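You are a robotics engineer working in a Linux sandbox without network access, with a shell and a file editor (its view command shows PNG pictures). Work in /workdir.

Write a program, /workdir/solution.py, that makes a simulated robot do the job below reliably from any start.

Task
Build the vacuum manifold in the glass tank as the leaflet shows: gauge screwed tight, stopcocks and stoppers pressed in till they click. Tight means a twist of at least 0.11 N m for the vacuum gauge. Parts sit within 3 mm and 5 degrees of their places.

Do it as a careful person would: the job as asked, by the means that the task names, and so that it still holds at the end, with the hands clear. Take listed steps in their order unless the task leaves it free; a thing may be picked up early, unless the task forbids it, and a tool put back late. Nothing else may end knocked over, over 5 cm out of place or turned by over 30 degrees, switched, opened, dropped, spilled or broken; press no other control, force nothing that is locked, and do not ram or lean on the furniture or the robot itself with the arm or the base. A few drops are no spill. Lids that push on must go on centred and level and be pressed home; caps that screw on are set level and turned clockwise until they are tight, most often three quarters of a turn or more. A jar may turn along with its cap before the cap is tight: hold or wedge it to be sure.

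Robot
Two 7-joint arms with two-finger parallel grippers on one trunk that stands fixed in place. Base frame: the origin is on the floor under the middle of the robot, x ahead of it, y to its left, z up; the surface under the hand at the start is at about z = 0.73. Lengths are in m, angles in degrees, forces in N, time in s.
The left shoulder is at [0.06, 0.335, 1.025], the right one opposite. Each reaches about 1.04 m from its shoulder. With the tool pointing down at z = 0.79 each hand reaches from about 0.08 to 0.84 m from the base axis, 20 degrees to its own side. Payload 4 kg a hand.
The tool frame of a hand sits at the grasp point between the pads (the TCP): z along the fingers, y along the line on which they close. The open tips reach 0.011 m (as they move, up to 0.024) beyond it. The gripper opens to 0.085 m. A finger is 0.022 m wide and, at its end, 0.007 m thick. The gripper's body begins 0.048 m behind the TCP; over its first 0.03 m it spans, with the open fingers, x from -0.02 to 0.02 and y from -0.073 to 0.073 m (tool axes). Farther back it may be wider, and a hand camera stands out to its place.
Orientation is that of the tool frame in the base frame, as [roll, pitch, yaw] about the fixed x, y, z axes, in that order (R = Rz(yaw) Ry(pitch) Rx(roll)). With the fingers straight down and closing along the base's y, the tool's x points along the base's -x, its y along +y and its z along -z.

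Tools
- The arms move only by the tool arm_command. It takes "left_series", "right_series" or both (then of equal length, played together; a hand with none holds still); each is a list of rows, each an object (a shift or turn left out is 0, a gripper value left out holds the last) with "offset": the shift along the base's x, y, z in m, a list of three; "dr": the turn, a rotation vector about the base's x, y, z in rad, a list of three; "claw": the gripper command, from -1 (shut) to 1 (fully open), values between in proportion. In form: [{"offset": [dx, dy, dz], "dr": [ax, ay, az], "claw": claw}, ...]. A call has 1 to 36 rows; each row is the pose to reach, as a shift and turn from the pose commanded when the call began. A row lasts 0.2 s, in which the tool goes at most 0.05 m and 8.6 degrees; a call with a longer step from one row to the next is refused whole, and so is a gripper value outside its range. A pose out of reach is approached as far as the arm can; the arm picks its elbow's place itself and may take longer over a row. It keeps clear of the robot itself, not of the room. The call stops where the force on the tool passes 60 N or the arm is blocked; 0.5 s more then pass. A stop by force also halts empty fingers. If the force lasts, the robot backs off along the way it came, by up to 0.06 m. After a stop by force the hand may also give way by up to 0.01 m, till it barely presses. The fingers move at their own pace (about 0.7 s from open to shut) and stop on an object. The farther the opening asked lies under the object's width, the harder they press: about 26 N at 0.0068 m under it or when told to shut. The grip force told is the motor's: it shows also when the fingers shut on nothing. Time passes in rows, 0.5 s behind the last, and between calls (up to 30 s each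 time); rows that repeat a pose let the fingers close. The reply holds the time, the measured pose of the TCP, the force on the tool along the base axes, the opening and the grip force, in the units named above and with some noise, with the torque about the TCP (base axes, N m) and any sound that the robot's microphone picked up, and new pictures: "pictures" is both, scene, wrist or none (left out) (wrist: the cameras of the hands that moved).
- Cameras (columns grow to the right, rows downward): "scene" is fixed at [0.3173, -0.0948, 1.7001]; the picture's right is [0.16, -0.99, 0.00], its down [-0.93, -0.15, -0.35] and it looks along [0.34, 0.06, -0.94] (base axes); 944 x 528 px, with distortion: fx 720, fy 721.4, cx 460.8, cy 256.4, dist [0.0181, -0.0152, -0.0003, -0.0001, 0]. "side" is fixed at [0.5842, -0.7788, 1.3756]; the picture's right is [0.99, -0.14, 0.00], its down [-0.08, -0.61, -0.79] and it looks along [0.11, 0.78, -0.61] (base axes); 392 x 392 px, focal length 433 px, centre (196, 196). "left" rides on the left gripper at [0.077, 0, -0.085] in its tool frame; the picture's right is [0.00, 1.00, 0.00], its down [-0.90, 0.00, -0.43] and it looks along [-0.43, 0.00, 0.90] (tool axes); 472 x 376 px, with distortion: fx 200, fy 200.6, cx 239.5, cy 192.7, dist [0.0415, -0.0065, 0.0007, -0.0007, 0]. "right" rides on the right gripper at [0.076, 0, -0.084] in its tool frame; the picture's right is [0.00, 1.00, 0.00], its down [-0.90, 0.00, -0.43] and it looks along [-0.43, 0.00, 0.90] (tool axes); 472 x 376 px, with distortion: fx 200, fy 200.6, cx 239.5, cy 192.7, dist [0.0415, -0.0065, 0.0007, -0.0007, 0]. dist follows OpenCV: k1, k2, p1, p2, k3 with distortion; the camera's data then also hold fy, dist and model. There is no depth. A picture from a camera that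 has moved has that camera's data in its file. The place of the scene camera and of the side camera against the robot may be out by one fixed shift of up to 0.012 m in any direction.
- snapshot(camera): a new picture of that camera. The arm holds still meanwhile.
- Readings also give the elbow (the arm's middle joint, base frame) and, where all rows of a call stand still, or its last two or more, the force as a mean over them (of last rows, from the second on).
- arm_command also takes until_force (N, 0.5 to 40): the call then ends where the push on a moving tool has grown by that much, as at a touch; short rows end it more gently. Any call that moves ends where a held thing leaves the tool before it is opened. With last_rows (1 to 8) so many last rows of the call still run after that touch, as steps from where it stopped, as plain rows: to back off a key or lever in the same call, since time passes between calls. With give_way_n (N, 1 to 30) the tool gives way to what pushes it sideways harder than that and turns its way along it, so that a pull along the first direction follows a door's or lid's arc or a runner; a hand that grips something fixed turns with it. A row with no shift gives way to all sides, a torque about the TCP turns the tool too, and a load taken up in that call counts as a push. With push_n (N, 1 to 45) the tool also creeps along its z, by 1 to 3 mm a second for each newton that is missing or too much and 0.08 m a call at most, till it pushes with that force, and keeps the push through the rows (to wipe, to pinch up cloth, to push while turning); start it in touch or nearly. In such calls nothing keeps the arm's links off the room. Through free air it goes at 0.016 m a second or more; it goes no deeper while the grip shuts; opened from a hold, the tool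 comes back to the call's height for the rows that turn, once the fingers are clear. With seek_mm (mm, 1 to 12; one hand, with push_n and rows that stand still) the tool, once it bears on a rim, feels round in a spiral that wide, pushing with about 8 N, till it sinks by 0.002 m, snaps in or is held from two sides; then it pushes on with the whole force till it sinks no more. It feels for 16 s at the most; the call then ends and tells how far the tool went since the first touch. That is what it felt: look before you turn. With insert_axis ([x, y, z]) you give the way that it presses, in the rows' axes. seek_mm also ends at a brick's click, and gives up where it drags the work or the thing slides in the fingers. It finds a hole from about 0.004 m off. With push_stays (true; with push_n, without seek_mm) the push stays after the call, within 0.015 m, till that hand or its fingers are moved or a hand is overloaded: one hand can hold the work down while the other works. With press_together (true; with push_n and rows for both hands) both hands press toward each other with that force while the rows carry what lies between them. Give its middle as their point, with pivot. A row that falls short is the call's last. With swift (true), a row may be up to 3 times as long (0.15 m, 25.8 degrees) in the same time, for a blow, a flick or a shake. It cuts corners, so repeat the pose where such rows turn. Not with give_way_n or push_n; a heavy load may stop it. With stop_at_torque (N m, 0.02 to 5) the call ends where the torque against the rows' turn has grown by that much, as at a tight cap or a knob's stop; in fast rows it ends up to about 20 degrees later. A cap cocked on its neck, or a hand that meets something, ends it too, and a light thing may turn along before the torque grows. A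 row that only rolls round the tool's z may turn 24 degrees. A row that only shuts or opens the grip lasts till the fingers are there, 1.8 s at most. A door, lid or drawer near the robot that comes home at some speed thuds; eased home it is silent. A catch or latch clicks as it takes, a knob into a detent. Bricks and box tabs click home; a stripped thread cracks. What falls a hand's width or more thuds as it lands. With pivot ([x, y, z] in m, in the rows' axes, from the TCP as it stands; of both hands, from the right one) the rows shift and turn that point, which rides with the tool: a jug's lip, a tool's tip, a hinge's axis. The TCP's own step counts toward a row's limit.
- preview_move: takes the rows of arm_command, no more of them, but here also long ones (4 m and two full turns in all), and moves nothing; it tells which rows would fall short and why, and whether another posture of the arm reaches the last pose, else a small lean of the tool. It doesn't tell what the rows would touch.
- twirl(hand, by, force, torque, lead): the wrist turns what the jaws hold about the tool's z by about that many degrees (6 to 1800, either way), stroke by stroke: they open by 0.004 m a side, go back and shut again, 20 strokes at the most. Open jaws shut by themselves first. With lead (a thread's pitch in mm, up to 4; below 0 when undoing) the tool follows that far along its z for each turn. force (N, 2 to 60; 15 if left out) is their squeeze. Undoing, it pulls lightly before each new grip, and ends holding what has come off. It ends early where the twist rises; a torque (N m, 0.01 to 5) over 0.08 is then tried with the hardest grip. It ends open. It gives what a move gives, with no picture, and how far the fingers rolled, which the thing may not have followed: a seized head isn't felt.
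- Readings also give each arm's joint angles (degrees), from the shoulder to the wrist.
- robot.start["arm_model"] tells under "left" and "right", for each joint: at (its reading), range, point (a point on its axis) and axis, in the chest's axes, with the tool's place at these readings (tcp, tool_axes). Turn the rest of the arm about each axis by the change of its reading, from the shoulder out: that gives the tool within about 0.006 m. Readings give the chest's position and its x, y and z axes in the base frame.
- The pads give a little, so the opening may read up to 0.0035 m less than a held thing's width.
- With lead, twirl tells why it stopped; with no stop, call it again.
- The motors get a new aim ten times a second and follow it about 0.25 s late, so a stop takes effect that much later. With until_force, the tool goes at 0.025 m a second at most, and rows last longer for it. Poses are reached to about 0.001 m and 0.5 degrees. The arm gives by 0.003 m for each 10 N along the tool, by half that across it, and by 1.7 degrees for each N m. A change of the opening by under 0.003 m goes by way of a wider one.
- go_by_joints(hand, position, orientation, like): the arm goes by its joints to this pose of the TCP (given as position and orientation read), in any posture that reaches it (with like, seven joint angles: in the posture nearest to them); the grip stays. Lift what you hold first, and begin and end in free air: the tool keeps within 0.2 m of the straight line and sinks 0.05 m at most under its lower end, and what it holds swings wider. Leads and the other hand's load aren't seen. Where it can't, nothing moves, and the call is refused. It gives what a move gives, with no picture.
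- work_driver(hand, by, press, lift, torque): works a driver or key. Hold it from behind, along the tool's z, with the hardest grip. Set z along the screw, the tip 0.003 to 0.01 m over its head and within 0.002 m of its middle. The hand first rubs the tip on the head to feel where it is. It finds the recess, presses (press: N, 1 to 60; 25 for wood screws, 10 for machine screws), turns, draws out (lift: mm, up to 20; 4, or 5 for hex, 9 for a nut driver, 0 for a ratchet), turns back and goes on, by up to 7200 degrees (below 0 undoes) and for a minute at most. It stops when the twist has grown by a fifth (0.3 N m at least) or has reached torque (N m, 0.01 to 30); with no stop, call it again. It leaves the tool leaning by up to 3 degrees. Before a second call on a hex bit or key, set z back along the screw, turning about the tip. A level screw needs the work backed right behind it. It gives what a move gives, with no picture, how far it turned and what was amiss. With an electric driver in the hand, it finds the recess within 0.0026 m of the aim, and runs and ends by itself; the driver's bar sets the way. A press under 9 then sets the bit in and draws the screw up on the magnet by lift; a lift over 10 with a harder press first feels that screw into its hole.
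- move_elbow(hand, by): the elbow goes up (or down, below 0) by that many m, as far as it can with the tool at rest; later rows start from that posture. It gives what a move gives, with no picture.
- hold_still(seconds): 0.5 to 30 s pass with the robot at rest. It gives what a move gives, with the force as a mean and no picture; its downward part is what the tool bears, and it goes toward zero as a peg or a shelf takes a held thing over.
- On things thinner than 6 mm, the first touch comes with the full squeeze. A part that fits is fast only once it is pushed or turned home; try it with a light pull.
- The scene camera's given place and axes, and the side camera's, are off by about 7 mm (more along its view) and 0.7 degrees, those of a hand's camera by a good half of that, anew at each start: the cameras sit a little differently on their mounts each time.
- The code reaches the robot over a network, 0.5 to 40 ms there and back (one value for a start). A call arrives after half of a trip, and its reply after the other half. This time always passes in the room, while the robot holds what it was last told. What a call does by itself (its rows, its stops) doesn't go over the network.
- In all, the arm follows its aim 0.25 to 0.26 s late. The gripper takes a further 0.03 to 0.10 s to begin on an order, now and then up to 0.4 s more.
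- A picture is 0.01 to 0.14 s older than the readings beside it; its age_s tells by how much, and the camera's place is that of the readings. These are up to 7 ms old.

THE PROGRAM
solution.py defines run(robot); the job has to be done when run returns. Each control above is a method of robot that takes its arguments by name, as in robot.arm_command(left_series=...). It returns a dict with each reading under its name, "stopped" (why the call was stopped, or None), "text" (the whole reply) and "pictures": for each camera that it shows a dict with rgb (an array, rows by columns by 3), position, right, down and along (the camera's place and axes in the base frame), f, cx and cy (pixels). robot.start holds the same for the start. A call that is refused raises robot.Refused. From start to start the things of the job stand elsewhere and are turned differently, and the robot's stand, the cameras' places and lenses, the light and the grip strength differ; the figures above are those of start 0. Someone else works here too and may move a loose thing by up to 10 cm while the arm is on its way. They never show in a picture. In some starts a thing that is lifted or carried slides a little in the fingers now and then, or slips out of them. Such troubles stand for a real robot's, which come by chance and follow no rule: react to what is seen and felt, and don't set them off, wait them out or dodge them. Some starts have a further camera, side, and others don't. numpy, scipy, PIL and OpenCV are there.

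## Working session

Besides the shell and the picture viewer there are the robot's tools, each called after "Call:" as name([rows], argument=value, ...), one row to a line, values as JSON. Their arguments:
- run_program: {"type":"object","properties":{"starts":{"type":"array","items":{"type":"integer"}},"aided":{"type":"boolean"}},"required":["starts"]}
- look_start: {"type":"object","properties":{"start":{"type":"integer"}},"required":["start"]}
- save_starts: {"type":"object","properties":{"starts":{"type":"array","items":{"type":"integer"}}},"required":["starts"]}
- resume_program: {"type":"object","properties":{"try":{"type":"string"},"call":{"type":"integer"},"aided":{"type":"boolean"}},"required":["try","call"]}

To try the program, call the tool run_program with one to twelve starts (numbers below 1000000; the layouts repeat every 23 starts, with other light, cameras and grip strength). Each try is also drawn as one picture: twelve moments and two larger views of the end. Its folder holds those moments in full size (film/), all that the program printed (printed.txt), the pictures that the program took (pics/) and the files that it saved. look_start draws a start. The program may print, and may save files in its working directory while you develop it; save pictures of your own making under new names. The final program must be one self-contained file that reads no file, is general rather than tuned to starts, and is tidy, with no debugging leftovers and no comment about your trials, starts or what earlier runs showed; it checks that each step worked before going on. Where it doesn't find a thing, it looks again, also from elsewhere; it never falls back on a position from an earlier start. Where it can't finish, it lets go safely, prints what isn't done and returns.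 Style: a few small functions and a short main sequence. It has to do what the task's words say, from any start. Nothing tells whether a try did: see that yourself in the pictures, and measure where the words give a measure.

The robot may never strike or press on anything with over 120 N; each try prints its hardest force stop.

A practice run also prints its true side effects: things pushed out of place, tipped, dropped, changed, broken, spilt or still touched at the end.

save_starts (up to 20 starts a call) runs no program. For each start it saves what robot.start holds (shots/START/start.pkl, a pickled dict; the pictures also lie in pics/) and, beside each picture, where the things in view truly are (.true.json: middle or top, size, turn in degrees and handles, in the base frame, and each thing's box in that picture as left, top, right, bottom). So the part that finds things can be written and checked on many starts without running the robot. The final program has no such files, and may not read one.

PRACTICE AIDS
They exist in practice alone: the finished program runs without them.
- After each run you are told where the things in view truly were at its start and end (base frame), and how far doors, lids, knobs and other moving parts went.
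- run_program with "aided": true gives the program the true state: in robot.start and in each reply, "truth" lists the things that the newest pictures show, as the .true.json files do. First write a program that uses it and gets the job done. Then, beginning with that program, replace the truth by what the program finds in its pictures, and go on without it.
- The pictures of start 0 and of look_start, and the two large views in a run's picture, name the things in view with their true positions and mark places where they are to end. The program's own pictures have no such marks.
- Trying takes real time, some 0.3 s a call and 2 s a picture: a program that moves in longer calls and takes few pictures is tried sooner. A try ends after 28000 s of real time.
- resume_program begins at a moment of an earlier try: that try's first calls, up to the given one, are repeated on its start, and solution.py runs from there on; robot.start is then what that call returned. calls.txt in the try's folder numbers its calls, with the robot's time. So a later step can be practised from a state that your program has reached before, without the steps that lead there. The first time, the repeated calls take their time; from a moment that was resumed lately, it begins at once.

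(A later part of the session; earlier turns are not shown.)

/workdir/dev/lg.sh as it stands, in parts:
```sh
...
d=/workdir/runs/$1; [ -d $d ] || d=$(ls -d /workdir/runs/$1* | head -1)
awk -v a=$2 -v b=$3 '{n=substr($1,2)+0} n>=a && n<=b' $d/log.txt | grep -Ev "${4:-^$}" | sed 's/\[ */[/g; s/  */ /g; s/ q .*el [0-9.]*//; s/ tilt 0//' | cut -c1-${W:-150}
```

```bash
cd /workdir; cat dev/lib.py; cat src/b_model.py
```

```text
import pickle,glob,json,time,sys,os
import numpy as np,cv2
for f in sorted(glob.glob('/workdir/src/[a-y]_*.py')): exec(compile(open(f).read(),f,'exec'))
np.set_printoptions(precision=2,suppress=True,linewidth=200)
NAME={'manifold tank':'tank','collecting rack':'rack','tank gasket':'gasket','manifold cover':'cover','collecting tube':'tube','vacuum gauge':'gauge','stopcock':'stopcock','cartridge stopper':'stopper'}
def truth(n):
    out={}
    for f in sorted(glob.glob(f'/workdir/shots/{n%23}/pics/*.true.json')):
        for t in json.load(open(f))['things']: out[(t['name'],tuple(t['centre']))]=t
    return list(out.values())
def tthing(t):
    k=NAME.get(t['name'],t['name'].split()[0]); R=turn(Z*t['yaw'])
    return Thing(k,frame(np.array(t['centre'])*1000-R@(SHAPES[k].middle-Y*2.7*(k=='stopcock')),R))
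def load(run,tags=('survey',)):
    shots,log=pickle.load(open(f'/workdir/runs/{run}/shots.pkl','rb'))
    mk=lambda p,m:View(p['cam'],p,frame(np.array(p['state'][p['cam']+'_position'])*1000,Rotation.from_euler('xyz',p['state'][p['cam']+'_orientation'],degrees=True).as_matrix()),p['state'][p['cam']+'_grip_width']*1000,m)
    V=[mk(p,np.zeros(6)) for p in shots if p['tag']=='survey']
    mounts,cloud=calibrate(V)
    V=[mk(p,mounts[p['cam']]) for p in shots if p['tag']=='survey']
    return V,mounts,cloud,[(p,mk(p,mounts[p['cam']])) for p in shots if p['tag']!='survey' and p['cam'] in HANDS]
def draw(view,things,box=None,s=3,others=None,gamma=1):
    im=view.rgb[...,::-1]
    x0,y0,x1,y1=box or (0,0,472,376)
    M=np.float32([[s,0,(0.5-x0)*s-0.5],[0,s,(0.5-y0)*s-0.5]])
    im=cv2.warpAffine(im,M,(int((x1-x0)*s),int((y1-y0)*s)),flags=cv2.INTER_CUBIC); im=(255*(im/255.)**gamma).astype(np.uint8)
    for t in things:
        P=apply(t.pose,t.shape.outline(local(t.pose,view.eye))[0]); P=P[~hidden(view.eye,P,others or things)]
        for u in view.pixels(P)@M[:,:2].T+M[:,2]:
            if abs(u).max()<5000: cv2.circle(im,(int(round(u[0])),int(round(u[1]))),1 if s>2.5 else 0,(0,0,255),-1)
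    return im
def crop(view,thing,size=300,pad=1.15,things=None,gamma=1,show=True):
    c=view.pixels(thing.middle); r=max(8,pad*thing.shape.radius*200/local(view.pose,thing.middle)[2])
    return cv2.resize(draw(view,[thing] if show else [],(c[0]-r,c[1]-r,c[0]+r,c[1]+r),size/2/r,things,gamma),(size,size))
def best_views(V,t,n):
    ok=[v for v in V if v.sees(v.pixels(apply(t.pose,t.shape.skin[::7]))).mean()>0.9]
    return sorted(ok,key=lambda v:norm(v.eye-t.middle))[:n]
def grid(ims,cols,out='/workdir/pics/a.png'):
    ims=list(ims)
    while len(ims)%cols: ims.append(ims[0]*0)
    cv2.imwrite(out,np.vstack([np.hstack(ims[i:i+cols]) for i in range(0,len(ims),cols)]))
CAM=frame((77, 0, -85), np.array([[0, 1, 0], [-0.9026, 0, -0.4306], [-0.4306, 0, 0.9026]]).T)
def pics_of(run):
    shots,extra=pickle.load(open(f'/workdir/runs/{run}/shots.pkl','rb')); out=[]
    for p in shots:
        h=p['cam']; p['rgb']=cv2.imdecode(p['rgb'],1); st=p['state']
        if h+'_position' in st: out.append((h,p,frame(np.array(st[h+'_position'])*1000,Rotation.from_euler('xyz',st[h+'_orientation'],degrees=True).as_matrix()),st[h+'_grip_width']*1000))
        else: out.append((h,p,frame(np.array(p['position'])*1000,np.column_stack([p[k] for k in('right','down','along')]))@inv(CAM),85))
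    return out,extra
def load2(run,n=None):
    P,extra=pics_of(run)
    V=[View(*p,CAM,np.zeros(6)) for p in P[:12]]; cloud=calibrate(V); mounts={v.hand:v.mount for v in V}
    V=[View(*p,CAM,mounts[p[0]]) for p in P[:n]]
    tone={h:usual_table_tone([v for v in V[:12] if v.hand==h]) for h in HANDS}
    for v in V: classify(v,tone[v.hand])
    return V,find_leaflet(V[:12],cloud)

_d=open('/workdir/dev/debug.py').read()
exec(_d[_d.index('class _P'):]); _calls=[0]
def log(*a): pass
def tdiff(t): return ''
def shots_of(run): return pickle.load(open(glob.glob(f'/workdir/runs/{run}*/shots.pkl')[0],'rb'))[0]
def view_of(p,b):
    p=dict(p); p['rgb']=cv2.imdecode(p['rgb'],1); h=p['cam']; s=p['state']; arm=b.arms[h=='right']
    tool=frame(np.array(s[h+'_position'])*1000,Rotation.from_euler('xyz',s[h+'_orientation'],degrees=True).as_matrix())
    v=View(h,p,tool,s[h+'_grip_width']*1000,getattr(arm,'socket',CAM),arm.camera.mount,arm.camera.tone); return v
def rdir(run): return sorted(glob.glob(f'/workdir/runs/{run}*'),key=len)[0]
def shots_of(run): return pickle.load(open(rdir(run)+'/shots.pkl','rb'))[0]
def bench_at(run,call):
    R=Spy(); R.start=None
    return restore(f'{rdir(run)}/ck_{call}.gz',R)
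def first_bench(run): return bench_at(run,sorted(int(f.split('ck_')[1][:-3]) for f in glob.glob(rdir(run)+'/ck_*'))[0])[0]
def true_of(p,thing):
    same=[t for t in p['state'].get('truth',[]) if NAME.get(t['name'],t['name'].split()[0])==thing.kind]
    mid=apply(thing.pose,thing.shape.middle-Y*2.7*(thing.kind=='stopcock'))
    t=min(same,key=lambda t:norm(np.array(t['centre'])*1000-mid),default=None)
    return (np.array(t['centre'])*1000-mid,t) if t and norm(np.array(t['centre'])*1000-mid)<30 else (None,None)
def recal(run,n=21):
    """bench of an old run with the mounts worked out anew"""
    S=shots_of(run); b=first_bench(run); old=[a.camera.mount for a in b.arms]
    for a in b.arms: a.camera.mount=np.zeros(6); a.socket=CAM
    V=[view_of(p,b) for p in S[:n]]; calibrate(V[:12]); first={v.hand:v.mount for v in V[:12]}
    for v in V: v.remount(first[v.hand])
    for _ in range(2): refine(V,[t for t in b.loose() if t.score>0.5])
    for a in b.arms: a.camera=[v for v in V if v.hand==a.hand][0]
    return b,S,V,first
class Spy: pass

def shots_of(run):
    if not os.path.exists(rdir(run)+'/shots.seq'): return pickle.load(open(rdir(run)+'/shots.pkl','rb'))[0]
    out=[]; f=open(rdir(run)+'/shots.seq','rb')
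    while True:
        try: out.append(pickle.load(f))
        except EOFError: return out

# ---------------------------------------------------------------- shapes of the parts

Solid = namedtuple('Solid', 'round middle half colour')
UNSEEN = ('glass', 'bevel')
CLEAR = (*UNSEEN, 'tube')
DIRECTIONS = unit(heading(np.arange(300) * 137.5) + Z * np.tan(np.arcsin(np.linspace(-0.997, 0.997, 300)))[:, None])


def rod(width, low, high, colour):
    return Solid(True, Z * (low + high) / 2, np.array([width, width, high - low]) / 2, colour)


def block(length, width, low, high, colour, x=0, y=0):
    return Solid(False, np.array([x, y, (low + high) / 2]), np.array([length, width, high - low]) / 2, colour)


def walls(length, width, thick, low, high, colour):
    return [part for s in (-1, 1) for part in (
        block(length, thick, low, high, colour, y=s * (width - thick) / 2),
        block(thick, width, low, high, colour, x=s * (length - thick) / 2))]


def distance_to(solid, points):
    out = np.abs(points - solid.middle)
    if solid.round:
        out = np.stack([norm(out[..., :2]), out[..., 2]], -1) - solid.half[1:]
    else:
        out = out - solid.half
    return norm(np.maximum(out, 0)) + np.minimum(out.max(-1), 0)


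def ray_hit(solid, origin, rays):
    """How far along each ray it enters the solid; infinite for a miss."""
    o, d = origin - solid.middle, np.where(np.abs(rays) < 1e-9, 1e-9, rays)
    enter, leave = (-np.sign(d) * solid.half - o) / d, (np.sign(d) * solid.half - o) / d
    enter, leave = enter.max(-1), leave.min(-1)
    if solid.round:
        a, b = np.sum(d[:, :2] ** 2, -1), d[:, :2] @ o[:2]
        root = np.sqrt(np.maximum(b * b - a * (o[:2] @ o[:2] - solid.half[0] ** 2), 0))
        enter, leave = np.maximum(enter, (-b - root) / a), np.minimum(leave, (-b + root) / a)
    return np.where((enter < leave) & (enter > 0), enter, np.inf)


def ring(radius, step):
    return heading(np.linspace(0, 360, max(8, int(6.3 * radius / step)), endpoint=False))


def edges_of(solid, step):
    """Rows of a point on an edge and the outward normals of the two faces that meet there."""
    if solid.round:
        return [(solid.middle + out * solid.half + Z * s * solid.half, out, Z * s)
                for s in (-1, 1) for out in ring(solid.half[0], step)]
    rows = []
    for (a, b, along), s, t in itertools.product(((X, Y, Z), (Y, Z, X), (Z, X, Y)), (-1, 1), (-1, 1)):
        for u in spread(-1, 1, step / (solid.half @ along))[1:-1]:
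            rows.append((solid.middle + (s * a + t * b + u * along) * solid.half, s * a, t * b))
    return rows


def skin_of(solid, step):
    """Rows of a point on the surface and the outward normal there."""
    if solid.round:
        sides = [(solid.middle + (out + Z * u) * solid.half, out) for out in ring(solid.half[0], step)
                 for u in spread(-1, 1, step / solid.half[2])]
        return sides + [(solid.middle + (out * r + Z * s) * solid.half, Z * s) for s in (-1, 1)
                        for r in spread(0, 1, step / solid.half[0])[1:] for out in ring(r * solid.half[0], step)]
    cells = lattice(*[spread(-1, 1, step / half) for half in solid.half])
    return [(solid.middle + cell * solid.half, out) for out in np.r_[np.eye(3), -np.eye(3)]
            for cell in cells[cells @ out > 0.999]]


class Shape:
    """Solids stacked along z from the foot, and holes (x, y, z, width) that show as circles."""

    def __init__(self, solids, holes=()):
        self.solids, self.holes = solids, np.reshape(holes, (-1, 4))
        self.opaque = [s for s in solids if s.colour not in CLEAR]
        self.height = max(s.middle[2] + s.half[2] for s in solids)
        self.middle = Z * self.height / 2
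        self.radius = max(norm(np.abs(s.middle - self.middle) + s.half * [1, not s.round, 1]) for s in solids)
        self.small = self.radius < 50
        drawn = [s for s in solids if s.colour not in UNSEEN]
        point, a, b = np.moveaxis([row for s in drawn for row in edges_of(s, 2 if self.small else 5)], 1, 0)
        real = self.outside(point + (a - b) * 0.2, drawn) & self.outside(point + (b - a) * 0.2, drawn)
        rims = [(hole[:3] + out * hole[3] / 2, np.cross(Z, out)) for hole in self.holes for out in ring(hole[3] / 2, 3)]
        self.edges = np.concatenate([np.stack([point, np.cross(a, b)], 1)[real], np.reshape(rims, (-1, 2, 3))])
        rows = [(s.colour, *row) for s in solids for row in skin_of(s, 2.5 if self.small else 4)]
        colours, point, out = map(np.array, zip(*rows))
        bare = self.outside(point + out * 0.2, solids)
        self.skin, self.normals, self.colours = point[bare], out[bare], colours[bare]
        telling = ~np.isin(self.colours, (*UNSEEN, 'frit'))
        for hole in self.holes:
            telling &= (norm(self.skin[:, :2] - hole[:2]) > hole[3] / 2 + 0.5) | (self.skin[:, 2] < hole[2] - 0.1)
        some = np.random.default_rng(0).permutation(np.flatnonzero(telling))[:300]
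        self.patches, self.patch_normals, self.patch_colours = self.skin[some], self.normals[some], self.colours[some]

    @staticmethod
    def outside(points, solids):
        return np.all([distance_to(s, points) > 0 for s in solids], 0)

    def facing(self):
        """For each of DIRECTIONS, how much of each patch shows from there."""
        return np.array([np.maximum(self.patch_normals @ way, 0) * ~hidden(way * 400, self.patches, [Thing('', frame(), self)])
                         for way in DIRECTIONS])

    def outline(self, eye):
        """Points and directions of the edges, with the flanks of round solids as seen from the eye."""
        side = unit(np.cross(Z, eye))
        flanks = [(s.middle + (side * sign + Z * u) * s.half, Z) for s in self.solids if s.round
                  for sign in (-1, 1) for u in spread(-1, 1, 2 / s.half[2])[1:-1]]
        return np.moveaxis(np.concatenate([self.edges, np.reshape(flanks, (-1, 2, 3))]), 1, 0)


def cartridge(colour):
    return Shape([rod(5.6, 0, 11.2, 'tube'), rod(14, 10, 11.2, 'bevel'), rod(16, 11.2, 27.5, 'frit'),
                  rod(16, 27.5, 61.5, 'tube'), rod(19.2, 61.5, 69.8, colour)], [(0, 0, 69.8, 12.4)])


PORTS = (-73, -40, 40, 73)
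STAND_ROW = (-54, -18, 18, 54)
STANDS = {'tube stand': 3.5, 'parts stand': 6.7}
CARTRIDGES = ('orange', 'green', 'purple', 'yellow')
SHAPES = {
    'tank': Shape([block(220, 96, 0, 4, 'navy'), *walls(190, 60, 7, 4, 96, 'glass')]),
    'rack': Shape([block(173, 42.4, 0, 46, 'blue'), rod(14, 46, 79.5, 'blue')], [(x, 0, 46, 16.7) for x in PORTS]),
    'gasket': Shape([*walls(190, 60, 10.5, 6, 11, 'dark'), *walls(175, 45, 3, 0, 6, 'dark')]),
    'cover': Shape([block(190, 60, 5, 18, 'white'), block(167, 37, 0, 5, 'white')],
                   [(x, 0, 18, 6) for x in (0, *PORTS)]),
    'tube stand': Shape([block(148.5, 112, 0, 27, 'grey')], [(x, y, 27, 17) for y in (-28, 28) for x in STAND_ROW]),
    'parts stand': Shape([block(148.5, 111, 0, 15, 'grey')],
                         [(x, y, 15, d) for y, d in ((-4.2, 12.6), (-39.2, 6)) for x in STAND_ROW] + [(0, 38, 15, 6)]),
    'tube': Shape([rod(12, 0, 4.5, 'bevel'), rod(16, 4.5, 75, 'tube')]),
    'gauge': Shape([rod(5.6, 0, 8, 'brass'), rod(13.2, 8, 20, 'brass'), rod(32, 20, 23.3, 'dark'),
                    rod(37.7, 23.3, 39.6, 'dark'), rod(33.8, 39.6, 40, 'white')]),
    'stopcock': Shape([rod(5.6, 0, 9, 'milky'), rod(14.5, 9, 33, 'milky'), block(3.5, 7, 11.8, 22.2, 'red', y=-9.2)],
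                      [(0, 0, 33, 6.6)]),
    'stopper': Shape([rod(10.4, 0, 1.3, 'bevel'), rod(11, 1.3, 8.2, 'dark'), rod(16, 7, 8.2, 'bevel'), rod(17.7, 8.2, 18.6, 'dark')]),
    **{colour: cartridge(colour) for colour in CARTRIDGES},
}


class Hull:
    """A shape that is only ever in the way: its solids and points on them."""
    small, holes = False, ()

    def __init__(self, solids, steps):
        self.solids = self.opaque = solids
        skin = np.array([point for s, step in zip(solids, steps) for point, _ in skin_of(s, step)])
        self.skin = np.unique(skin[np.min([distance_to(s, skin) for s in solids], 0) > -0.1].round(1), axis=0)
        self.middle = (self.skin.min(0) + self.skin.max(0)) / 2
        self.radius = norm(self.skin - self.middle).max()


def fingertip(opening):
    """How far the tips reach beyond the tool's origin."""
    return np.sqrt(57.5 ** 2 - (opening / 2 - 5.7) ** 2) - 33


@functools.cache
def hand_shape(opening):
    tip = fingertip(opening)
    fingers = [block(width, thick, tip - 38, tip - back, 'hand', y=side * (opening + thick) / 2)
               for width, thick, back in ((22, 7.5, 0), (16, 13, 7), (28, 22, 30)) for side in (-1, 1)]
    body = [block(40, opening + 66, tip - 60, tip - 36, 'hand'), block(40, max(132, opening + 62), -101, tip - 55, 'hand'),
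            block(24, 40, -120, -79, 'hand', x=-47), block(39, 30, -115, -80, 'hand', x=81.5),
            block(88, 92, -166, -141, 'hand', x=44), rod(76, -141, -95, 'hand'), rod(94, -360, -141, 'hand')]
    return Hull(fingers + body, [4] * 6 + [8] + [10] * 3 + [14, 14, 20])


class Thing:
    score, exact, inspected, seat = 1, True, False, None

    def __init__(self, kind, pose, shape=None):
        self.kind, self.pose, self.shape = kind, pose, shape or SHAPES[kind]

    @property
    def base(self):
        """The thing that this one has been fitted to."""
        return self.seat and self.seat.footing

    @property
    def skin(self):
        return apply(self.pose, self.shape.skin)

    @property
    def middle(self):
        return apply(self.pose, self.shape.middle)

    def hits(self, eye, rays, solids):
        """For each of these solids, how far from the eye each ray enters it."""
        eye, rays = local(self.pose, eye), rays @ self.pose[:3, :3]
        return np.reshape([ray_hit(s, eye, rays) for s in solids], (len(solids), len(rays)))


def hidden(eye, points, things):
    """Which of the points the things hide from the eye."""
    rays, far = unit(points - eye), norm(points - eye)
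    result = np.zeros(len(points), bool)
    for thing in things:
        near = norm(np.cross(rays, thing.middle - eye)) < thing.shape.radius
        if near.any():
            result[near] |= (thing.hits(eye, rays[near], thing.shape.opaque) < far[near] - 0.7).any(0)
    return result


MARKS = {'gauge': [('white', Z * 40, 32), ('dark', Z * 30, 36), ('brass', Z * 11, 12)],
         'stopcock': [('milky', Z * 21, 14), ('red', [0, -10, 17], 7)],
         'stopper': [('dark', Z * 12, 18)], 'tube': [('tube', Z * 37, 18)],
         **{colour: [(colour, Z * 66, 16)] for colour in CARTRIDGES}}
ROLLS = {'rack': (0, 90, -90), 'gasket': (0, 180), 'cover': (0, 180)}
TABLE = 730


def spins(kind, step=15):
    """The turns about its own axis at which a part looks different."""
    return frame(axes=turn(np.outer(range(0, 360 if kind == 'stopcock' else 1, step), Z)))


def set_down(kind, axes):
    return frame(Z * -(SHAPES[kind].skin @ axes[2]).min(), axes)


@functools.cache
def resting_poses(kind):
    """The ways in which a small part can rest on a level surface at z = 0."""
    poses = [set_down(kind, turn(X * lean) @ spin[:3, :3]) for lean in (0, 180) for spin in spins(kind)]
    rolls = (0, 70, 125, 180, 235, 290) if kind == 'stopcock' else (0,)
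    for lean, roll, angle in itertools.product((65, 90) if kind == 'gauge' else (90,), rolls, range(0, 360, 15)):
        poses.append(set_down(kind, turn(Z * angle) @ turn(X * lean) @ turn(Z * roll)))
    return poses


def homes(stand, kind, play=10):
    """The poses, in the stand's frame, in which such a part can stand in its holes with at most this play."""
    skin, poses = SHAPES[kind].skin, []
    for x, y, top, width in stand.shape.holes if stand.kind in STANDS else ():
        out = norm(skin[:, :2]) * 2
        stem = skin[out > width, 2].min(initial=top)
        if stem > 3 and width - out[skin[:, 2] < stem].max() < play:
            poses.append(frame((x, y, max(top - stem, STANDS[stand.kind]))))
    return poses


def family(kind):
    return 'cartridge' if kind in CARTRIDGES else kind


def support(point, things):
    """The height of the surface under a point."""
    falls = [t.hits(point + Z * 5, -Z[None], t.shape.opaque).min(initial=np.inf) for t in things
             if not t.shape.small and t.kind != 'leaflet']
    return max(TABLE, point[2] + 5 - min(falls, default=np.inf))


def overlap(a, b):
    """Whether a takes up room that b has, leaving aside b's holes."""
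    if norm(a.middle - b.middle) > a.shape.radius + b.shape.radius:
        return False
    points = local(b.pose, apply(a.pose, a.shape.skin - a.shape.normals * 2))
    inside = np.min([distance_to(s, points) for s in b.shape.solids], 0) < 0
    for hole in b.shape.holes[:0 if b.shape.small else None]:
        inside &= norm(points[:, :2] - hole[:2]) > hole[3] / 2 + 1
    return inside.mean() > 0.06


def motions(shifts=(), turns=()):
    """Rows of a shift and a turn: the ways in which a fit may move a thing, each as long as is usual for it."""
    return np.array([[*shift, 0, 0, 0] for shift in shifts] + [[0, 0, 0, *turning] for turning in turns], float)


def slack_of(thing):
    """The motions of a thing that rests where it is."""
    axis = thing.pose[:3, 2]
    spin = axis * 15 * (thing.kind == 'stopcock' or not thing.shape.small)
    if not thing.shape.small and tilt(thing.pose) > 0.01:
        return motions([X * 10, Y * 10, Z * 4], [X * 5, Y * 5, Z * 15])
    if abs(axis[2]) > 0.99:
        return motions([X * 10, Y * 10], [spin])
    return motions([X * 10, Y * 10, Z], [Z * 20, np.cross(Z, axis) * 8, spin])
```

```bash
cd /workdir; cat src/c_view.py src/d_find.py
```

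```text
# ---------------------------------------------------------------- pictures

def camera_pose(picture):
    axes = np.column_stack([picture[k] for k in ('right', 'down', 'along')])
    return frame(np.array(picture['position']) * 1000, Rotation.from_matrix(axes).as_matrix())


class View:
    """A picture from a hand's camera with the lens's distortion taken out. The camera is said to ride in its
    socket on the tool; mount is the shift and turn by which it sits otherwise; tone is how it usually shows the table."""

    def __init__(self, hand, picture, tool, opening, socket, mount, tone):
        lens = np.array([[picture['f'], 0, picture['cx'] - 0.5],
                         [0, picture.get('fy', picture['f']), picture['cy'] - 0.5], [0, 0, 1]])
        size = picture['rgb'].shape[1::-1]
        maps = cv2.initUndistortRectifyMap(lens, np.array(picture.get('dist', [0] * 5), float), None, lens, size,
                                           cv2.CV_32FC1)
        self.rgb = cv2.remap(picture['rgb'], *maps, cv2.INTER_CUBIC, borderMode=cv2.BORDER_REPLICATE)
        self.valid = (maps[0] > 1) & (maps[0] < size[0] - 2) & (maps[1] > 1) & (maps[1] < size[1] - 2)
        self.hand, self.lens, self.smooth = hand, lens, cv2.GaussianBlur(np.float32(self.rgb), (0, 0), 0.5)
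        self.given, self.tool, self.tone = tool @ socket, tool, tone
        self.remount(mount)
        self.valid &= ~self.fingers(tool, opening)

    def fingers(self, tool, opening):
        """The pixels that the hand itself may cover."""
        tip, half = fingertip(opening), opening / 2
        pad = [(11, half, tip), (11, half + 8, tip), (-11, half, tip), (11, half, tip - 38), (11, half + 14, tip - 25)]
        links = [(12, half + 1, tip - 36), (14, half + 24, tip - 28), (14, 80, -48), (14, 80, -80), (20, 9, -62)]
        palm = [(20, 0, -48), (20, 40, -48), (20, 40, -80), (20, 0, -80)]
        mask = np.zeros(self.valid.shape, np.uint8)
        for corners, side in itertools.product((pad, links, palm), (-1, 1)):
            pixels = self.pixels(apply(tool, np.multiply(corners, [1, side, 1])))
            cv2.fillConvexPoly(mask, cv2.convexHull(np.int32(pixels)), 1)
        return cv2.dilate(mask, np.ones((5, 5))) > 0

    def remount(self, mount):
        self.mount, self.pose = mount, self.given @ frame(mount[:3], turn(mount[3:]))
        self.eye, self.on_hand = self.pose[:3, 3], inv(self.tool) @ self.pose

    def in_hand(self):
        """The same view in the frame of the tool."""
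        view = copy.copy(self)
        view.pose, view.eye = self.on_hand, self.on_hand[:3, 3]
        return view

    def shows(self, points, things):
        return self.sees(self.pixels(points)) & ~hidden(self.eye, points, things)

    def pixels(self, points, pose=None):
        seen = local(self.pose if pose is None else pose, points) @ self.lens.T
        return seen[..., :2] / np.maximum(seen[..., 2:], 1)

    def bearings(self, pixels):
        return unit(np.c_[pixels, np.ones(len(pixels))] @ inv(self.lens).T)

    def rays(self, pixels):
        return self.bearings(pixels) @ self.pose[:3, :3].T

    def sees(self, pixels):
        column, row = np.moveaxis(np.rint(np.clip(pixels, 0, np.array(self.valid.shape[::-1]) - 1)).astype(int), -1, 0)
        return self.valid[row, column]

    def worth(self, points, distance, pose=None):
        """How well the camera, here or at the given poses, sees each point: 1 from within that distance."""
        far = norm(local(self.pose if pose is None else pose, points))
        return self.sees(self.pixels(points, pose)) * np.minimum(distance / far, 1) ** 3


def sample(image, pixels):
    rows = np.float32(pixels).reshape(len(pixels), -1, 2)
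    return cv2.remap(image, rows, None, cv2.INTER_LINEAR).reshape(pixels.shape[:-1] + image.shape[2:])


def find_edges(view, thing, things, reach):
    """For the thing's visible edge points: the point, the way in space in which a shift of 1 mm moves it by
    the most pixels across its edge, how many pixels off the picture has that edge, and how strong it is."""
    points, along = thing.shape.outline(local(thing.pose, view.eye))
    points, along = apply(thing.pose, points), along @ thing.pose[:3, :3].T
    keep = view.shows(points, [thing] + [t for t in things if t is not thing])
    points, along = points[keep], along[keep]
    if not len(points):
        return np.zeros((0, 8))
    pixels = view.pixels(points)
    across = unit(view.pixels(points + along * 0.1) - pixels)[:, ::-1] * [1, -1]
    gain = np.sum((view.pixels(points[:, None] + np.eye(3) * 0.1) - pixels[:, None]) * across[:, None], -1) * 10
    steps = np.arange(-reach - 1, reach + 1.1, 0.5)
    profile = sample(view.smooth, pixels[:, None] + across[:, None] * steps[:, None])
    slope, steps = norm(profile[:, 2:] - profile[:, :-2]), steps[1:-1]
    before, here, after = slope[:, :-2], slope[:, 1:-1], slope[:, 2:]
    peaks = here * (here >= before) * (here > after)
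    best = np.arange(len(points)), np.argmax(peaks * np.exp(-(steps[1:-1] / reach) ** 2), 1)
    between = (after - before)[best] / np.maximum((2 * here - before - after)[best], 1e-3) / 4
    return np.c_[points, gain, steps[1:-1][best[1]] + np.clip(between, -0.3, 0.3), peaks[best]]


def slopes_of(rows, about):
    """How many pixels each edge point moves for a shift along, and a turn about, x, y and z."""
    return np.c_[rows[:, 3:6], np.radians(np.cross(rows[:, :3] - about, rows[:, 3:6]))]


def best_step(slopes, rows, reach, moved=0):
    """The step that best closes the offsets of the edges, strays aside, and how well each edge then agrees."""
    off, strength, step = rows[:, 6], np.minimum(rows[:, 7] / 20, 1), np.zeros(slopes.shape[1])
    for width in (reach, reach / 2, reach / 3):
        weights = strength ** 2 / (1 + ((off - slopes @ step) / width) ** 2) ** 2
        step = np.linalg.solve(slopes.T * weights @ slopes + np.eye(len(step)), slopes.T @ (weights * off) - moved)
    return step, strength * (np.abs(off - slopes @ step) < 0.8)


def fit(thing, views, things, slack, reaches=(4, 3, 2, 1.5), pads=None):
    """Move the thing, by the motions in slack, till its edges lie on those of the pictures. Returns the share
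    of its edges that the pictures show: if it is large or held between pads, the lesser of two directions'."""
    about, moved = thing.middle if pads is None else pads, 0
    for reach in reaches:
        rows = np.concatenate([find_edges(view, thing, things, reach) for view in views])
        if len(rows) < 12:
            return 0
        step, agreement = best_step(slopes_of(rows, about) @ slack.T, rows, reach, moved)
        shift, turning = np.split(step @ slack, 2)
        thing.pose, moved, about = shifted(turned(thing.pose, turning, about), shift), moved + step, about + shift
    if thing.shape.small and pads is None:
        return agreement.mean()
    across = (unit(rows[:, 3:6]) @ (views[0] if thing.shape.small else thing).pose[:3, :2]) ** 2
    return min((agreement @ across + 5 * agreement.mean()) / (across.sum(0) + 5))


def best_fit(thing, starts, views, things, pads=None):
    """A copy of the thing, fitted from the best of these pairs of a pose and a slack; a far move counts against one."""
    options = [Thing(thing.kind, pose) for pose, _ in starts]
    for option, (_, slack) in zip(options, starts):
        option.score = fit(option, views, things, slack, pads=pads)
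        option.score -= np.interp(norm(option.skin - thing.skin).max(), (1.5, 6, 40), (0, 0.08, 0.25))
    return max(options, key=lambda option: option.score)


def nearest_views(views, point, things, count):
    return sorted((v for v in views if v.shows(point[None], things)[0]), key=lambda v: norm(v.eye - point))[:count]


def refine(views, things):
    """Fit the places of the things and the mounts of the cameras, all at once, to the views."""
    usual, slacks = np.array([2, 2, 2, 0.2, 0.2, 0.2]), [slack_of(thing) for thing in things]
    cuts = np.cumsum([6, 6] + [len(slack) for slack in slacks])
    for reach in (3, 2, 1.5, 1.5):
        rows, slopes = [], []
        for i, thing in enumerate(things):
            for view in nearest_views(views, thing.middle, [t for t in things if t is not thing], 10):
                rows.append(find_edges(view, thing, things, reach))
                slopes.append(np.zeros((len(rows[-1]), cuts[-1])))
                parts, axes = np.split(slopes[-1], cuts, 1), np.kron(np.eye(2), view.pose[:3, :3])
                parts[list(HANDS).index(view.hand)][:] = -slopes_of(rows[-1], view.eye) @ axes * usual
                parts[2 + i][:] = slopes_of(rows[-1], thing.middle) @ slacks[i].T
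        steps = np.split(best_step(np.concatenate(slopes), np.concatenate(rows), reach)[0], cuts)
        for view in views:
            view.remount(view.mount + steps[list(HANDS).index(view.hand)] * usual)
        for thing, slack, step in zip(things, slacks, steps[2:]):
            thing.pose = shifted(turned(thing.pose, (step @ slack)[3:], thing.middle), (step @ slack)[:3])


def matches(views):
    """Features that two views share: the views' numbers, the two bearings and how exact they are."""
    sift = cv2.SIFT_create(contrastThreshold=0.015, enable_precise_upscale=True)
    found = [sift.detectAndCompute(cv2.cvtColor(v.rgb, cv2.COLOR_RGB2GRAY), np.uint8(v.valid)) for v in views]
    rows = []
    for i, j in itertools.combinations(range(len(views)), 2):
        for best, second in cv2.BFMatcher().knnMatch(found[i][1], found[j][1], k=2):
            if best.distance < 0.75 * second.distance:
                a, b = found[i][0][best.queryIdx], found[j][0][best.trainIdx]
                rows.append((i, j, *views[i].bearings([a.pt])[0], *views[j].bearings([b.pt])[0],
                             norm([1.4, a.size / 4, b.size / 4]) / views[i].lens[0, 0]))
    rows = np.array(rows)
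    return rows[:, 0].astype(int), rows[:, 1].astype(int), rows[:, 2:5], rows[:, 5:8], rows[:, 8]


def calibrate(views):
    """Work out how each camera truly sits on its hand. Returns the places of the features that tell it."""
    i, j, a, b, blur = matches(views)

    def rays(mounts):
        for view in views:
            view.remount(dict(zip(HANDS, mounts.reshape(2, 6)))[view.hand])
        poses = np.array([view.pose for view in views])
        return (poses[i, :3, 3], poses[j, :3, 3] - poses[i, :3, 3],
                np.einsum('nij,nj->ni', poses[i, :3, :3], a), np.einsum('nij,nj->ni', poses[j, :3, :3], b))

    def misses(mounts):
        _, base, one, two = rays(mounts)
        first, second = np.cross(unit(base), one), np.cross(unit(base), two)
        return np.sum(first * two, 1) / np.sqrt(np.sum(first ** 2 + second ** 2, 1) / 2 + 1e-9) / blur

    mounts, usual = np.zeros(12), np.tile([6, 6, 6, 0.6, 0.6, 0.6], 2)
    for gate in (15, 3, 0.8):
        good = np.abs(misses(mounts)) < gate
        mounts = least_squares(lambda m: np.r_[misses(m)[good], 0.2 * m / usual], mounts, loss='cauchy',
                               f_scale=gate / 4, x_scale=usual).x
    eye, base, one, two = rays(mounts)
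    normal = np.cross(one, two)
    far = np.sum(np.cross(base, two) * normal, 1) / np.maximum(norm(normal) ** 2, 1e-9)
    return (eye + one * far[:, None])[good & (far > 50) & (norm(normal) > 0.15)]


# ---------------------------------------------------------------- finding things

HUES = {'orange': (5, 7, 0.7), 'yellow': (19, 8, 0.6), 'green': (112, 30, 0.3), 'purple': (-119, 25, 0.3),
        'red': (-24, 14, 0.35), 'blue': (180, 20, 0.55), 'brass': (13, 10, 0.55)}
CLASSES = ('dark', 'white', 'grey', 'navy', *HUES, 'table', 'tube', 'milky')
CELL = 3


def tones(rgb):
    """Lightness, yellowness and greenness, on a log scale."""
    red, green, blue = np.moveaxis(np.log(rgb + 4), -1, 0)
    return np.stack([(red + green + blue) / 3, red - blue, green - (red + blue) / 2], -1)


def table_tone(samples, guess):
    for _ in range(3):
        alike = (np.abs(samples - guess) < [0.5, 0.07, 0.04]).all(-1)
        guess = np.median(samples[alike], 0) if alike.sum() > 200 else guess
    return guess


def usual_table_tone(views):
    """The table is the yellowest of the large surfaces in front of the robot."""
    ground = lattice(spread(400, 850, 6), spread(-300, 350, 6), [TABLE])
    samples = np.concatenate([tones(sample(v.smooth, v.pixels(ground)[v.sees(v.pixels(ground))])) for v in views])
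    return table_tone(samples, np.median(samples[samples[:, 1] > np.percentile(samples[:, 1], 65)], 0))


@functools.lru_cache(4)
def classify(view):
    """For each pixel, how well it suits each of CLASSES."""
    tone = tones(view.smooth)
    light, yellow, green = np.moveaxis(tone - np.float32(table_tone(tone[view.valid][::5], view.tone)), -1, 0)
    strength, hue = np.hypot(yellow + 0.13, green + 0.04), np.degrees(np.arctan2(green + 0.04, yellow + 0.13))
    plain = ramp(strength, 0.45, 0.3)
    layers = [plain * ramp(np.clip(-1.5 * yellow, 0, 0.3) - light, 0.42, 0.62),
              plain * ramp(light - yellow, 0.25, 0.42),
              plain * ramp(yellow, -0.06, -0.14) * ramp(np.abs(light), 0.5, 0.3),
              ramp(yellow, -0.14, -0.24) * ramp(light, -0.05, -0.2) * ramp(strength, 0.8, 0.6)]
    for middle, width, least in HUES.values():
        layers.append(ramp(strength, least * 0.6, least) * ramp(np.abs((hue - middle + 180) % 360 - 180), width * 1.5, width * 0.7))
    layers.append(ramp(np.abs(yellow - 0.03), 0.13, 0.08) * ramp(np.abs(green), 0.06, 0.04) * ramp(light, -0.7, -0.5))
    layers += [np.maximum(layers[1], layers[2] * share) for share in (1, 0.75)]
    return np.stack([np.uint8(layer * 255) for layer in layers], -1)


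def backdrop(view, things):
    """For each pixel, the height at which its ray meets one of the things (infinite on the hand), and its
    classes of colour, of which those that this thing explains count for little."""
    rows, columns = view.valid.shape
    rays = view.rays(lattice(np.arange(0.5, rows, 2), np.arange(0.5, columns, 2))[:, ::-1])
    far, explained = np.full(len(rays), 1e4), np.zeros((len(rays), len(CLASSES)), np.uint8)
    for thing in things:
        near = np.flatnonzero(norm(np.cross(rays, thing.middle - view.eye)) < thing.shape.radius)
        for solid, hit in zip(thing.shape.opaque, thing.hits(view.eye, rays[near], thing.shape.opaque)):
            first = near[hit < far[near]]
            far[first] = hit[hit < far[near]]
            explained[first] = np.isin(CLASSES, (*CLASSES[:4], 'tube') if thing.kind == 'leaflet' else solid.colour)
        tubes = thing.hits(view.eye, rays[near], [solid for solid in thing.shape.solids if solid.colour == 'tube'])
        explained[near[(tubes < far[near]).any(0)], 1:3] = 1
        points = local(thing.pose, view.eye + rays[near] * far[near, None])
        for hole in thing.shape.holes:
            explained[near[norm(points - hole[:3]) < hole[3] / 2 + 1], CLASSES.index('dark')] = 1
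    heights = np.float32(np.where(far < 1e4, view.eye[2] + rays[:, 2] * far, 0))
    heights, explained = (cv2.resize(cv2.dilate(a.reshape((rows + 1) // 2, (columns + 1) // 2, -1), np.ones((2, 2))),
                                     (columns, rows), interpolation=cv2.INTER_NEAREST) for a in (heights, explained))
    classes = np.minimum(classify(view), 255 - 165 * explained)
    classes[..., -1] = np.maximum(classes[..., 1], classes[..., 2] * 0.75)
    return np.int16(np.where(view.valid, heights + 0.5, 1e4)), classes


class Search:
    """Looks for things in a set of views, round the given points and among the things known (the leaflet first)."""

    def __init__(self, views, points, known):
        self.views, self.known, self.region = views, known, KDTree(points[:, :2])
        xs, ys = (np.arange(low - 45, high + 45, CELL) for low, high in zip(points.min(0)[:2], points.max(0)))
        self.ground = lattice(xs, ys, [0]).reshape(len(xs), -1, 3)
        self.backdrops, self.levels = {view: backdrop(view, known) for view in views}, {}

    def likely(self, points):
        """Parts are seldom beside the table."""
        return 1 - 0.2 * ramp(np.abs(local(self.known[0].table, points)[..., 0]), TABLE_HALF + 5, TABLE_HALF + 30)

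    def votes(self, z, colour):
        """For each cell at this height, the share of the views that show the colour there."""
        if z not in self.levels:
            total = count = 0
            for view, (heights, classes) in self.backdrops.items():
                pixels = np.float32(view.pixels(self.ground + Z * z))
                seen = cv2.remap(np.float32(heights < z + 1), pixels, None, cv2.INTER_NEAREST)
                total, count = total + cv2.remap(classes, pixels, None, cv2.INTER_NEAREST) * seen[..., None], count + seen
            self.levels[z] = np.uint8(total / np.maximum(count, min(2.5, len(self.views)))[..., None] + 0.5)
        return self.levels[z][..., CLASSES.index(colour)] / np.float32(255)

    def likeness(self, kind, poses, views):
        """For each pose: the share of the shape's surface that the views show in its colour, and that area."""
        shape, poses = SHAPES[kind], np.array(poses)
        points = np.einsum('mij,kj->mki', poses[:, :3, :3], shape.patches) + poses[:, None, :3, 3]
        normals = np.einsum('mij,kj->mki', poses[:, :3, :3], shape.patch_normals)
        colours = np.array([CLASSES.index(c) for c in shape.patch_colours])
        weights = np.where(np.isin(shape.patch_colours, ('white', 'milky', 'grey', 'navy')), normals[..., 2] > 0.3, 1.0)
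        weights *= np.where(shape.patch_colours == 'tube', 0.3, np.where(shape.patch_colours == 'red', 3, 1))
        good = area = 0
        for view in views:
            pixels = np.rint(np.clip(view.pixels(points), 0, np.array(view.valid.shape[::-1]) - 1)).astype(int)
            row, column = pixels[..., 1], pixels[..., 0]
            facing = shape.facing[np.argmax(local(poses, view.eye) @ DIRECTIONS.T, 1)] * weights
            heights, classes = self.backdrops[view]
            facing *= heights[row, column] < points[..., 2] + 1
            good, area = good + np.sum(facing * classes[row, column, colours], 1) / 255, area + facing.sum(1)
        return good / (area + 1), area

    def judge(self, kind, pose, views, reaches):
        """The thing fitted to the views from this pose on, with a score from 0 to 1."""
        thing = Thing(kind, pose)
        edges = fit(thing, views, self.known, slack_of(thing), reaches)
        like = self.likeness(kind, [thing.pose], views)[0][0]
        thing.score = edges * ramp(like, 0.05, 0.55) * (1 - 0.1 * (tilt(pose) > 1)) * self.likely(thing.middle)
        return thing

    def outline_matches(self, kind, lifts):
        """Level poses whose top face best matches the votes for its colour at any of these heights over the table."""
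        solid = SHAPES[kind].solids[0]
        top = solid.middle[2] + solid.half[2]
        votes = np.max([self.votes(TABLE + lift + top, solid.colour) for lift in lifts], 0)
        span = np.arange(-44, 45) * CELL
        best, turns = np.full(votes.shape, -1.0), np.zeros(votes.shape)
        for angle in range(0, 180, 3):
            points = lattice(span, span, [top - 1]) @ turn(Z * angle)
            away = np.min([distance_to(s, points) for s in SHAPES[kind].opaque], 0).reshape(len(span), -1)
            inside, around = away < 0, (away > 1) & (away < 12)
            match = cv2.filter2D(votes, -1, np.float32(inside / inside.sum() - around / around.sum()),
                                 borderType=cv2.BORDER_CONSTANT)
            turns[match > best], best = angle, np.maximum(best, match)
        for cell in summits(best, 15, 0.2, 3):
            pose = frame(self.ground[cell] + Z * (TABLE + np.mean(lifts)), turn(Z * turns[cell]))
            views = nearest_views(self.views, apply(pose, Z * top), self.known, 8)
            if views:
                yield best[cell], pose, views

    def tumbled(self, kind, pose, views):
        """The pose near this one, at any height and slant, whose colours agree best with the views."""
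        random, poses, middle = np.random.default_rng(0), pose[None], frame(SHAPES[kind].middle)
        for scale in (1, 0.7, 0.5, 0.35, 0.2):
            steps = random.normal(size=(2, 300, 3)) * scale * np.array([[(8, 8, 10)], [(15, 10, 5)]])
            tries = poses[random.integers(len(poses), size=300)] @ middle @ frame(steps[0], turn(steps[1])) @ inv(middle)
            sunken = np.maximum(TABLE - apply(tries, SHAPES[kind].patches)[..., 2].min(1), 0)
            poses = self.ranked(kind, np.r_[poses, shifted(tries, np.outer(sunken, Z))], views)[:8]
        return poses[0]

    def large_candidates(self, kind):
        """The thing standing on the table; if it does not show so and may have fallen, also lying in any other way."""
        reaches, score = (8, 5, 3, 2, 1.5), 0
        for _, pose, views in self.outline_matches(kind, [0]):
            for flip in (0, 180) if kind == 'parts stand' else (0,):
                thing = self.judge(kind, pose @ frame(axes=turn(Z * flip)), views, reaches)
                score = max(score, thing.score)
                yield thing
        if score < 0.65 and kind in ROLLS:
            matches = [match for low in (0, 21, 49, 77) for match in self.outline_matches(kind, range(low, low + 29, 7))]
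            for _, pose, views in sorted(matches, key=lambda match: -match[0])[:3]:
                for roll in ROLLS[kind]:
                    rolled = pose @ turned(frame(), X * roll, SHAPES[kind].solids[0].middle * Z)
                    yield self.judge(kind, self.tumbled(kind, rolled, views), views, reaches[1:])

    def blobs(self, colour, width):
        heights = TABLE + np.arange(7, 140, 7)
        votes = np.array([self.votes(z, colour) for z in heights])
        blur = np.array([0.5, width / CELL / 3.5, width / CELL / 3.5])
        contrast = ndimage.gaussian_filter(votes, blur) - 0.7 * ndimage.gaussian_filter(votes, blur * [1, 2.5, 2.5])
        cells = summits(contrast * self.likely(self.ground) ** 3, (5, 5, 5), 0.1, 60)
        return [self.ground[cell[1:]] + Z * heights[cell[0]] for cell in cells]

    def guesses(self, kind):
        """Poses in which the part rests with one of its marks on a blob of that colour, blob by blob."""
        resting = np.array(resting_poses(kind))
        for colour, mark, width in MARKS[kind]:
            options = []
            for blob in self.blobs(colour, width):
                floor = TABLE if kind == 'tube' else support(blob, self.known)
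                poses = shifted(resting, (blob - apply(resting, mark)) * [1, 1, 0] + Z * floor)
                options.append(poses[np.abs(apply(poses, mark)[:, 2] - blob[2]) < 14 + width / 4])
            yield from [poses for poses in options if len(poses)][:20]

    def small_candidates(self, kind):
        groups = [(stand.pose @ pose[None], 4 * (kind != 'tube')) for stand in self.known for pose in homes(stand, kind)
                  if self.region.query((stand.pose @ pose)[:2, 3])[0] < 45]
        for poses, doubt in groups + [(poses, 6) for poses in self.guesses(kind)]:
            views = nearest_views(self.views, apply(poses[0], SHAPES[kind].middle * 1.5), self.known, 6)
            order = self.ranked(kind, poses, views) if views else poses[:0]
            lying = np.abs(tilt(order) - 90) < 89
            for pose in [*order[tilt(order) < 1][:1], *order[tilt(order) > 179][:1], *order[lying][:4]]:
                pose = self.ranked(kind, shifted(pose, lattice(*[spread(-doubt, doubt, 2)] * 2, [0])), views)[0]
                pose = self.ranked(kind, pose @ spins(kind), views)[0]
                if self.likeness(kind, [pose], views)[0][0] > 0.3:
                    thing = self.judge(kind, pose, views, (3, 2, 1.5))
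                    yield thing
                    if thing.score > 0.8:
                        break
                    if thing.score > 0.3 and 1 < tilt(pose) < 179 and kind in ('stopcock', 'stopper'):
                        reverse = turned(thing.pose, Z * 180, apply(thing.pose, MARKS[kind][0][1]))
                        yield self.judge(kind, self.ranked(kind, reverse @ spins(kind), views)[0], views, (3, 2, 1.5))

    def ranked(self, kind, poses, views):
        share, area = self.likeness(kind, poses, views)
        return poses[np.argsort((0.4 - share) * area)]

    def find(self, wanted):
        """The best of the candidates for the wanted kinds (a list with repeats) that leave room for each other."""
        wanted, found = list(wanted), []
        candidates = [thing for kind in dict.fromkeys(wanted)
                      for thing in (self.small_candidates if SHAPES[kind].small else self.large_candidates)(kind)]
        for thing in sorted(candidates, key=lambda t: -t.score - 0.15 * (t.kind in CARTRIDGES)):
            if thing.score > 0.4 and thing.kind in wanted and not any(overlap(thing, t) for t in self.known + found):
                wanted.remove(thing.kind)
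                follow_lever(thing, nearest_views(self.views, thing.middle, self.known, 4), self.known, slack_of(thing))
                found.append(thing)
        return found


def faces_back(tank, views):
    """Whether the white lettering, which marks the tank's front, is on the side of +y rather than of -y."""
    def lettering(side):
        strips = [apply(tank.pose, lattice(spread(-half, half, 2), side * spread(35, 43, 1), [4])) for half in (38, 100)]
        middle, whole = (np.array([tones(sample(v.smooth, v.pixels(strip)))[:, 0] for v in views]) for strip in strips)
        return np.median(middle.mean(1) - np.median(whole, 1))

    views = [view for view in views if view.sees(view.pixels(tank.skin)).mean() > 0.8] or views
    return lettering(1) > lettering(-1)


def summits(values, size, least, count):
    cells = np.argwhere((values == ndimage.maximum_filter(values, size)) & (values > least))
    return sorted(map(tuple, cells), key=lambda cell: -values[cell])[:count]


def lever_match(stopcock, view, things, angles):
    """For each of these turns of a stopcock, by how many pixels the red outweighs the rest where its lever would be."""
    middle = apply(stopcock.pose, Z * 17)
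    far = local(view.pose, middle)[2]
    span = np.arange(-16, 17, 0.6) * view.lens[0, 0] / far
    pixels = view.pixels(middle) + lattice(span, span)
    rays = view.rays(pixels)
    red = sample(classify(view), pixels)[:, CLASSES.index('red')] / 255
    worth = (red - 0.35) * view.shows(view.eye + rays * (norm(middle - view.eye) - 12), things) * (span[1] - span[0]) ** 2
    hits = [Thing('stopcock', stopcock.pose @ spin).hits(view.eye, rays, stopcock.shape.solids)
            for spin in frame(axes=turn(np.outer(angles, Z)))]
    return np.array([worth @ (lever < np.min(body, 0)) for *body, lever in hits])


def follow_lever(thing, views, things, slack, pads=None):
    """Turn a stopcock about its axis to where the views show its lever, and note whether they do so clearly."""
    if thing.kind == 'stopcock':
        angles = np.arange(-72, 73, 4)
        match = sum(lever_match(thing, view, things, angles) for view in views) - np.abs(angles) / 20
        best = angles[np.argmax(match)]
        thing.exact = match.max() > max(match[np.abs(angles - best) > 15].max(), 0) + 8
        if thing.exact:
            thing.pose = thing.pose @ frame(axes=turn(Z * best))
            thing.score = max(thing.score, fit(thing, views, things, slack, (2, 1.5, 1.5), pads))
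```

```bash
cd /workdir/runs/048_start117; awk -F'[][ ]' '$2>=482 && $2<=520' log.txt | sed 's/\[ */[/g; s/  */ /g; s/ q .*el [0-9.]*//' | cut -c1-200;  awk -F'[][ ]' '$2>=955' log.txt | sed 's/\[ */[/g; s/  */ /g; s/ q .*el [0-9.]*//' | cut -c1-200 | grep -v ' arm '
```

```text
[482 786] MOVE purple [553.1 249.8 764.9] 0 left 1.8 lean 8 open 41.4 41.4 to seat
[483 790] l arm 11 p [555.3 251.3 861.1] w 41.2 F [-0.1, -0.2, 0.5] Mz -0.01
[484 790] snap 82 left
[484 790] seen * purple 0.84 was 0.78 [0. 0.1 0. ] 0.0 T[-0.1 0.1 0.1] tilt 0
[485 792] l arm 3 until_force=7 p [553.8 249.7 839.2] w 41.2 F [0.3, -0.3, 0.5] Mz 0.0
[486 792] snap 83 left
[486 792] seen * purple 0.87 was 0.78 [-0.1 -0. 0. ] 0.0 T[-0.1 0.2 0.1] tilt 0
[487 793] l arm 3 p [554.5 250.6 827.2] w 41.2 F [-0.5, 0.3, -0.2] Mz -0.04
[488 795] l arm 6 until_force=4 p [555.2 250.7 808.1] w 41.2 F [0.3, -0.5, 0.3] Mz -0.02
[489 796] l arm 1 p [555.2 250.7 808.2] w 19.4 F [-0.3, -0.5, -0.4] Mz -0.03
[490 797] l arm 3 p [554.7 251.9 828.1] w 0.0 F [0.8, -0.5, -0.3] Mz 0.03
[490 797] TROUBLE the purple slipped in the fingers
[492 798] l arm 4 p [555.3 251.5 829.9] w 0.0 F [0.9, -1.1, 1.2] Mz -0.03 stopped in row 1 (left hand): the held thing left the tool; the commanded pose is now the measured one
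[492 798] TROUBLE the left hand was stopped on its way
[494 799] l arm 4 p [575. 256.8 883.7] w 0.0 F [0.0, 0.6, 0.6] Mz 0.04
[495 799] snap 84 left
[497 801] l arm 5 p [496.6 222.3 883.8] w 0.0 F [0.2, -0.3, 0.1] Mz 0.02
[498 801] snap 85 left
[500 806] l arm 18 p [556.4 231. 884.8] w 0.0 F [-0.3, 0.4, -0.7] Mz -0.02
[501 810] l arm 18 p [611.9 239.4 884.9] w 0.0 F [-1.0, -0.7, 0.2] Mz 0.02
[502 810] snap 86 left
[504 812] l arm 9 p [642.7 207.7 884.7] w 0.0 F [0.0, -0.1, -0.3] Mz 0.0
[505 812] snap 87 left
[505 812] found purple [580.4 263.5 739.4] 89 0.4 [4.8 -13.7 -11.3] T[2.6 -0.5 -0.4] tilt 89
[507 815] l arm 4 p [557. 246. 855.4] w 0.0 F [0.6, -0.3, 0.2] Mz -0.03
[508 815] snap 88 left
[510 817] l arm 10 p [534.5 247. 854.6] w 0.0 F [0.0, 0.5, -0.1] Mz 0.02
[511 817] snap 89 left
[513 820] l arm 13 p [565.7 282.6 857.4] w 0.0 F [-0.8, 0.4, -0.4] Mz 0.01
[514 820] snap 90 left
[516 826] l arm 24 p [558.6 282.6 857. ] w 0.0 F [0.8, -0.6, -1.1] Mz -0.02
[517 826] snap 91 left
[519 829] l arm 9 p [459.3 297.8 913.2] w 0.0 F [0.0, -0.1, -0.1] Mz 0.0
[520 829] snap 92 left
[955 1431] snap 226 right
[955 1431] found purple [583.6 260.8 738.2] 88 0.45 None T[-0.6 2.2 0.8] tilt 89
[959 1441] snap 227 left
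[962 1443] snap 228 left
[965 1445] snap 229 left
[968 1449] snap 230 left
[968 1449] found purple [583.9 260.8 739.1] 88 0.43 [-0.2 0.2 1.3] T[-0.9 2.2 -0.1] tilt 89
[968 1449] CHECKPOINT 968
[969 1449] MOVE purple [583.9 260.8 739.1] 88 leftPINCH27 6.4 lean 88 open 38 49 to (None, array([471.8, 58.3, 738. ]), 88)
[971 1460] snap 231 left
[971 1460] seen * purple 0.6 was 0.43 [-3.8 4.1 -7. ] -2.4 T[2.3 -0.4 0. ] tilt 89
[973 1469] snap 232 left
[973 1469] seen * purple 0.55 was 0.43 [0.4 3.4 0.2] -6.3 T[-1. -1.5 -0.2] tilt 89
[973 1469] TROUBLE the purple stands a little otherwise than planned for
[973 1469] Traceback (most recent call last):
<run_path>.Trouble: the purple stands a little otherwise than planned for
[974 1472] END
[974 1472] peak MB ['384', '319']
```

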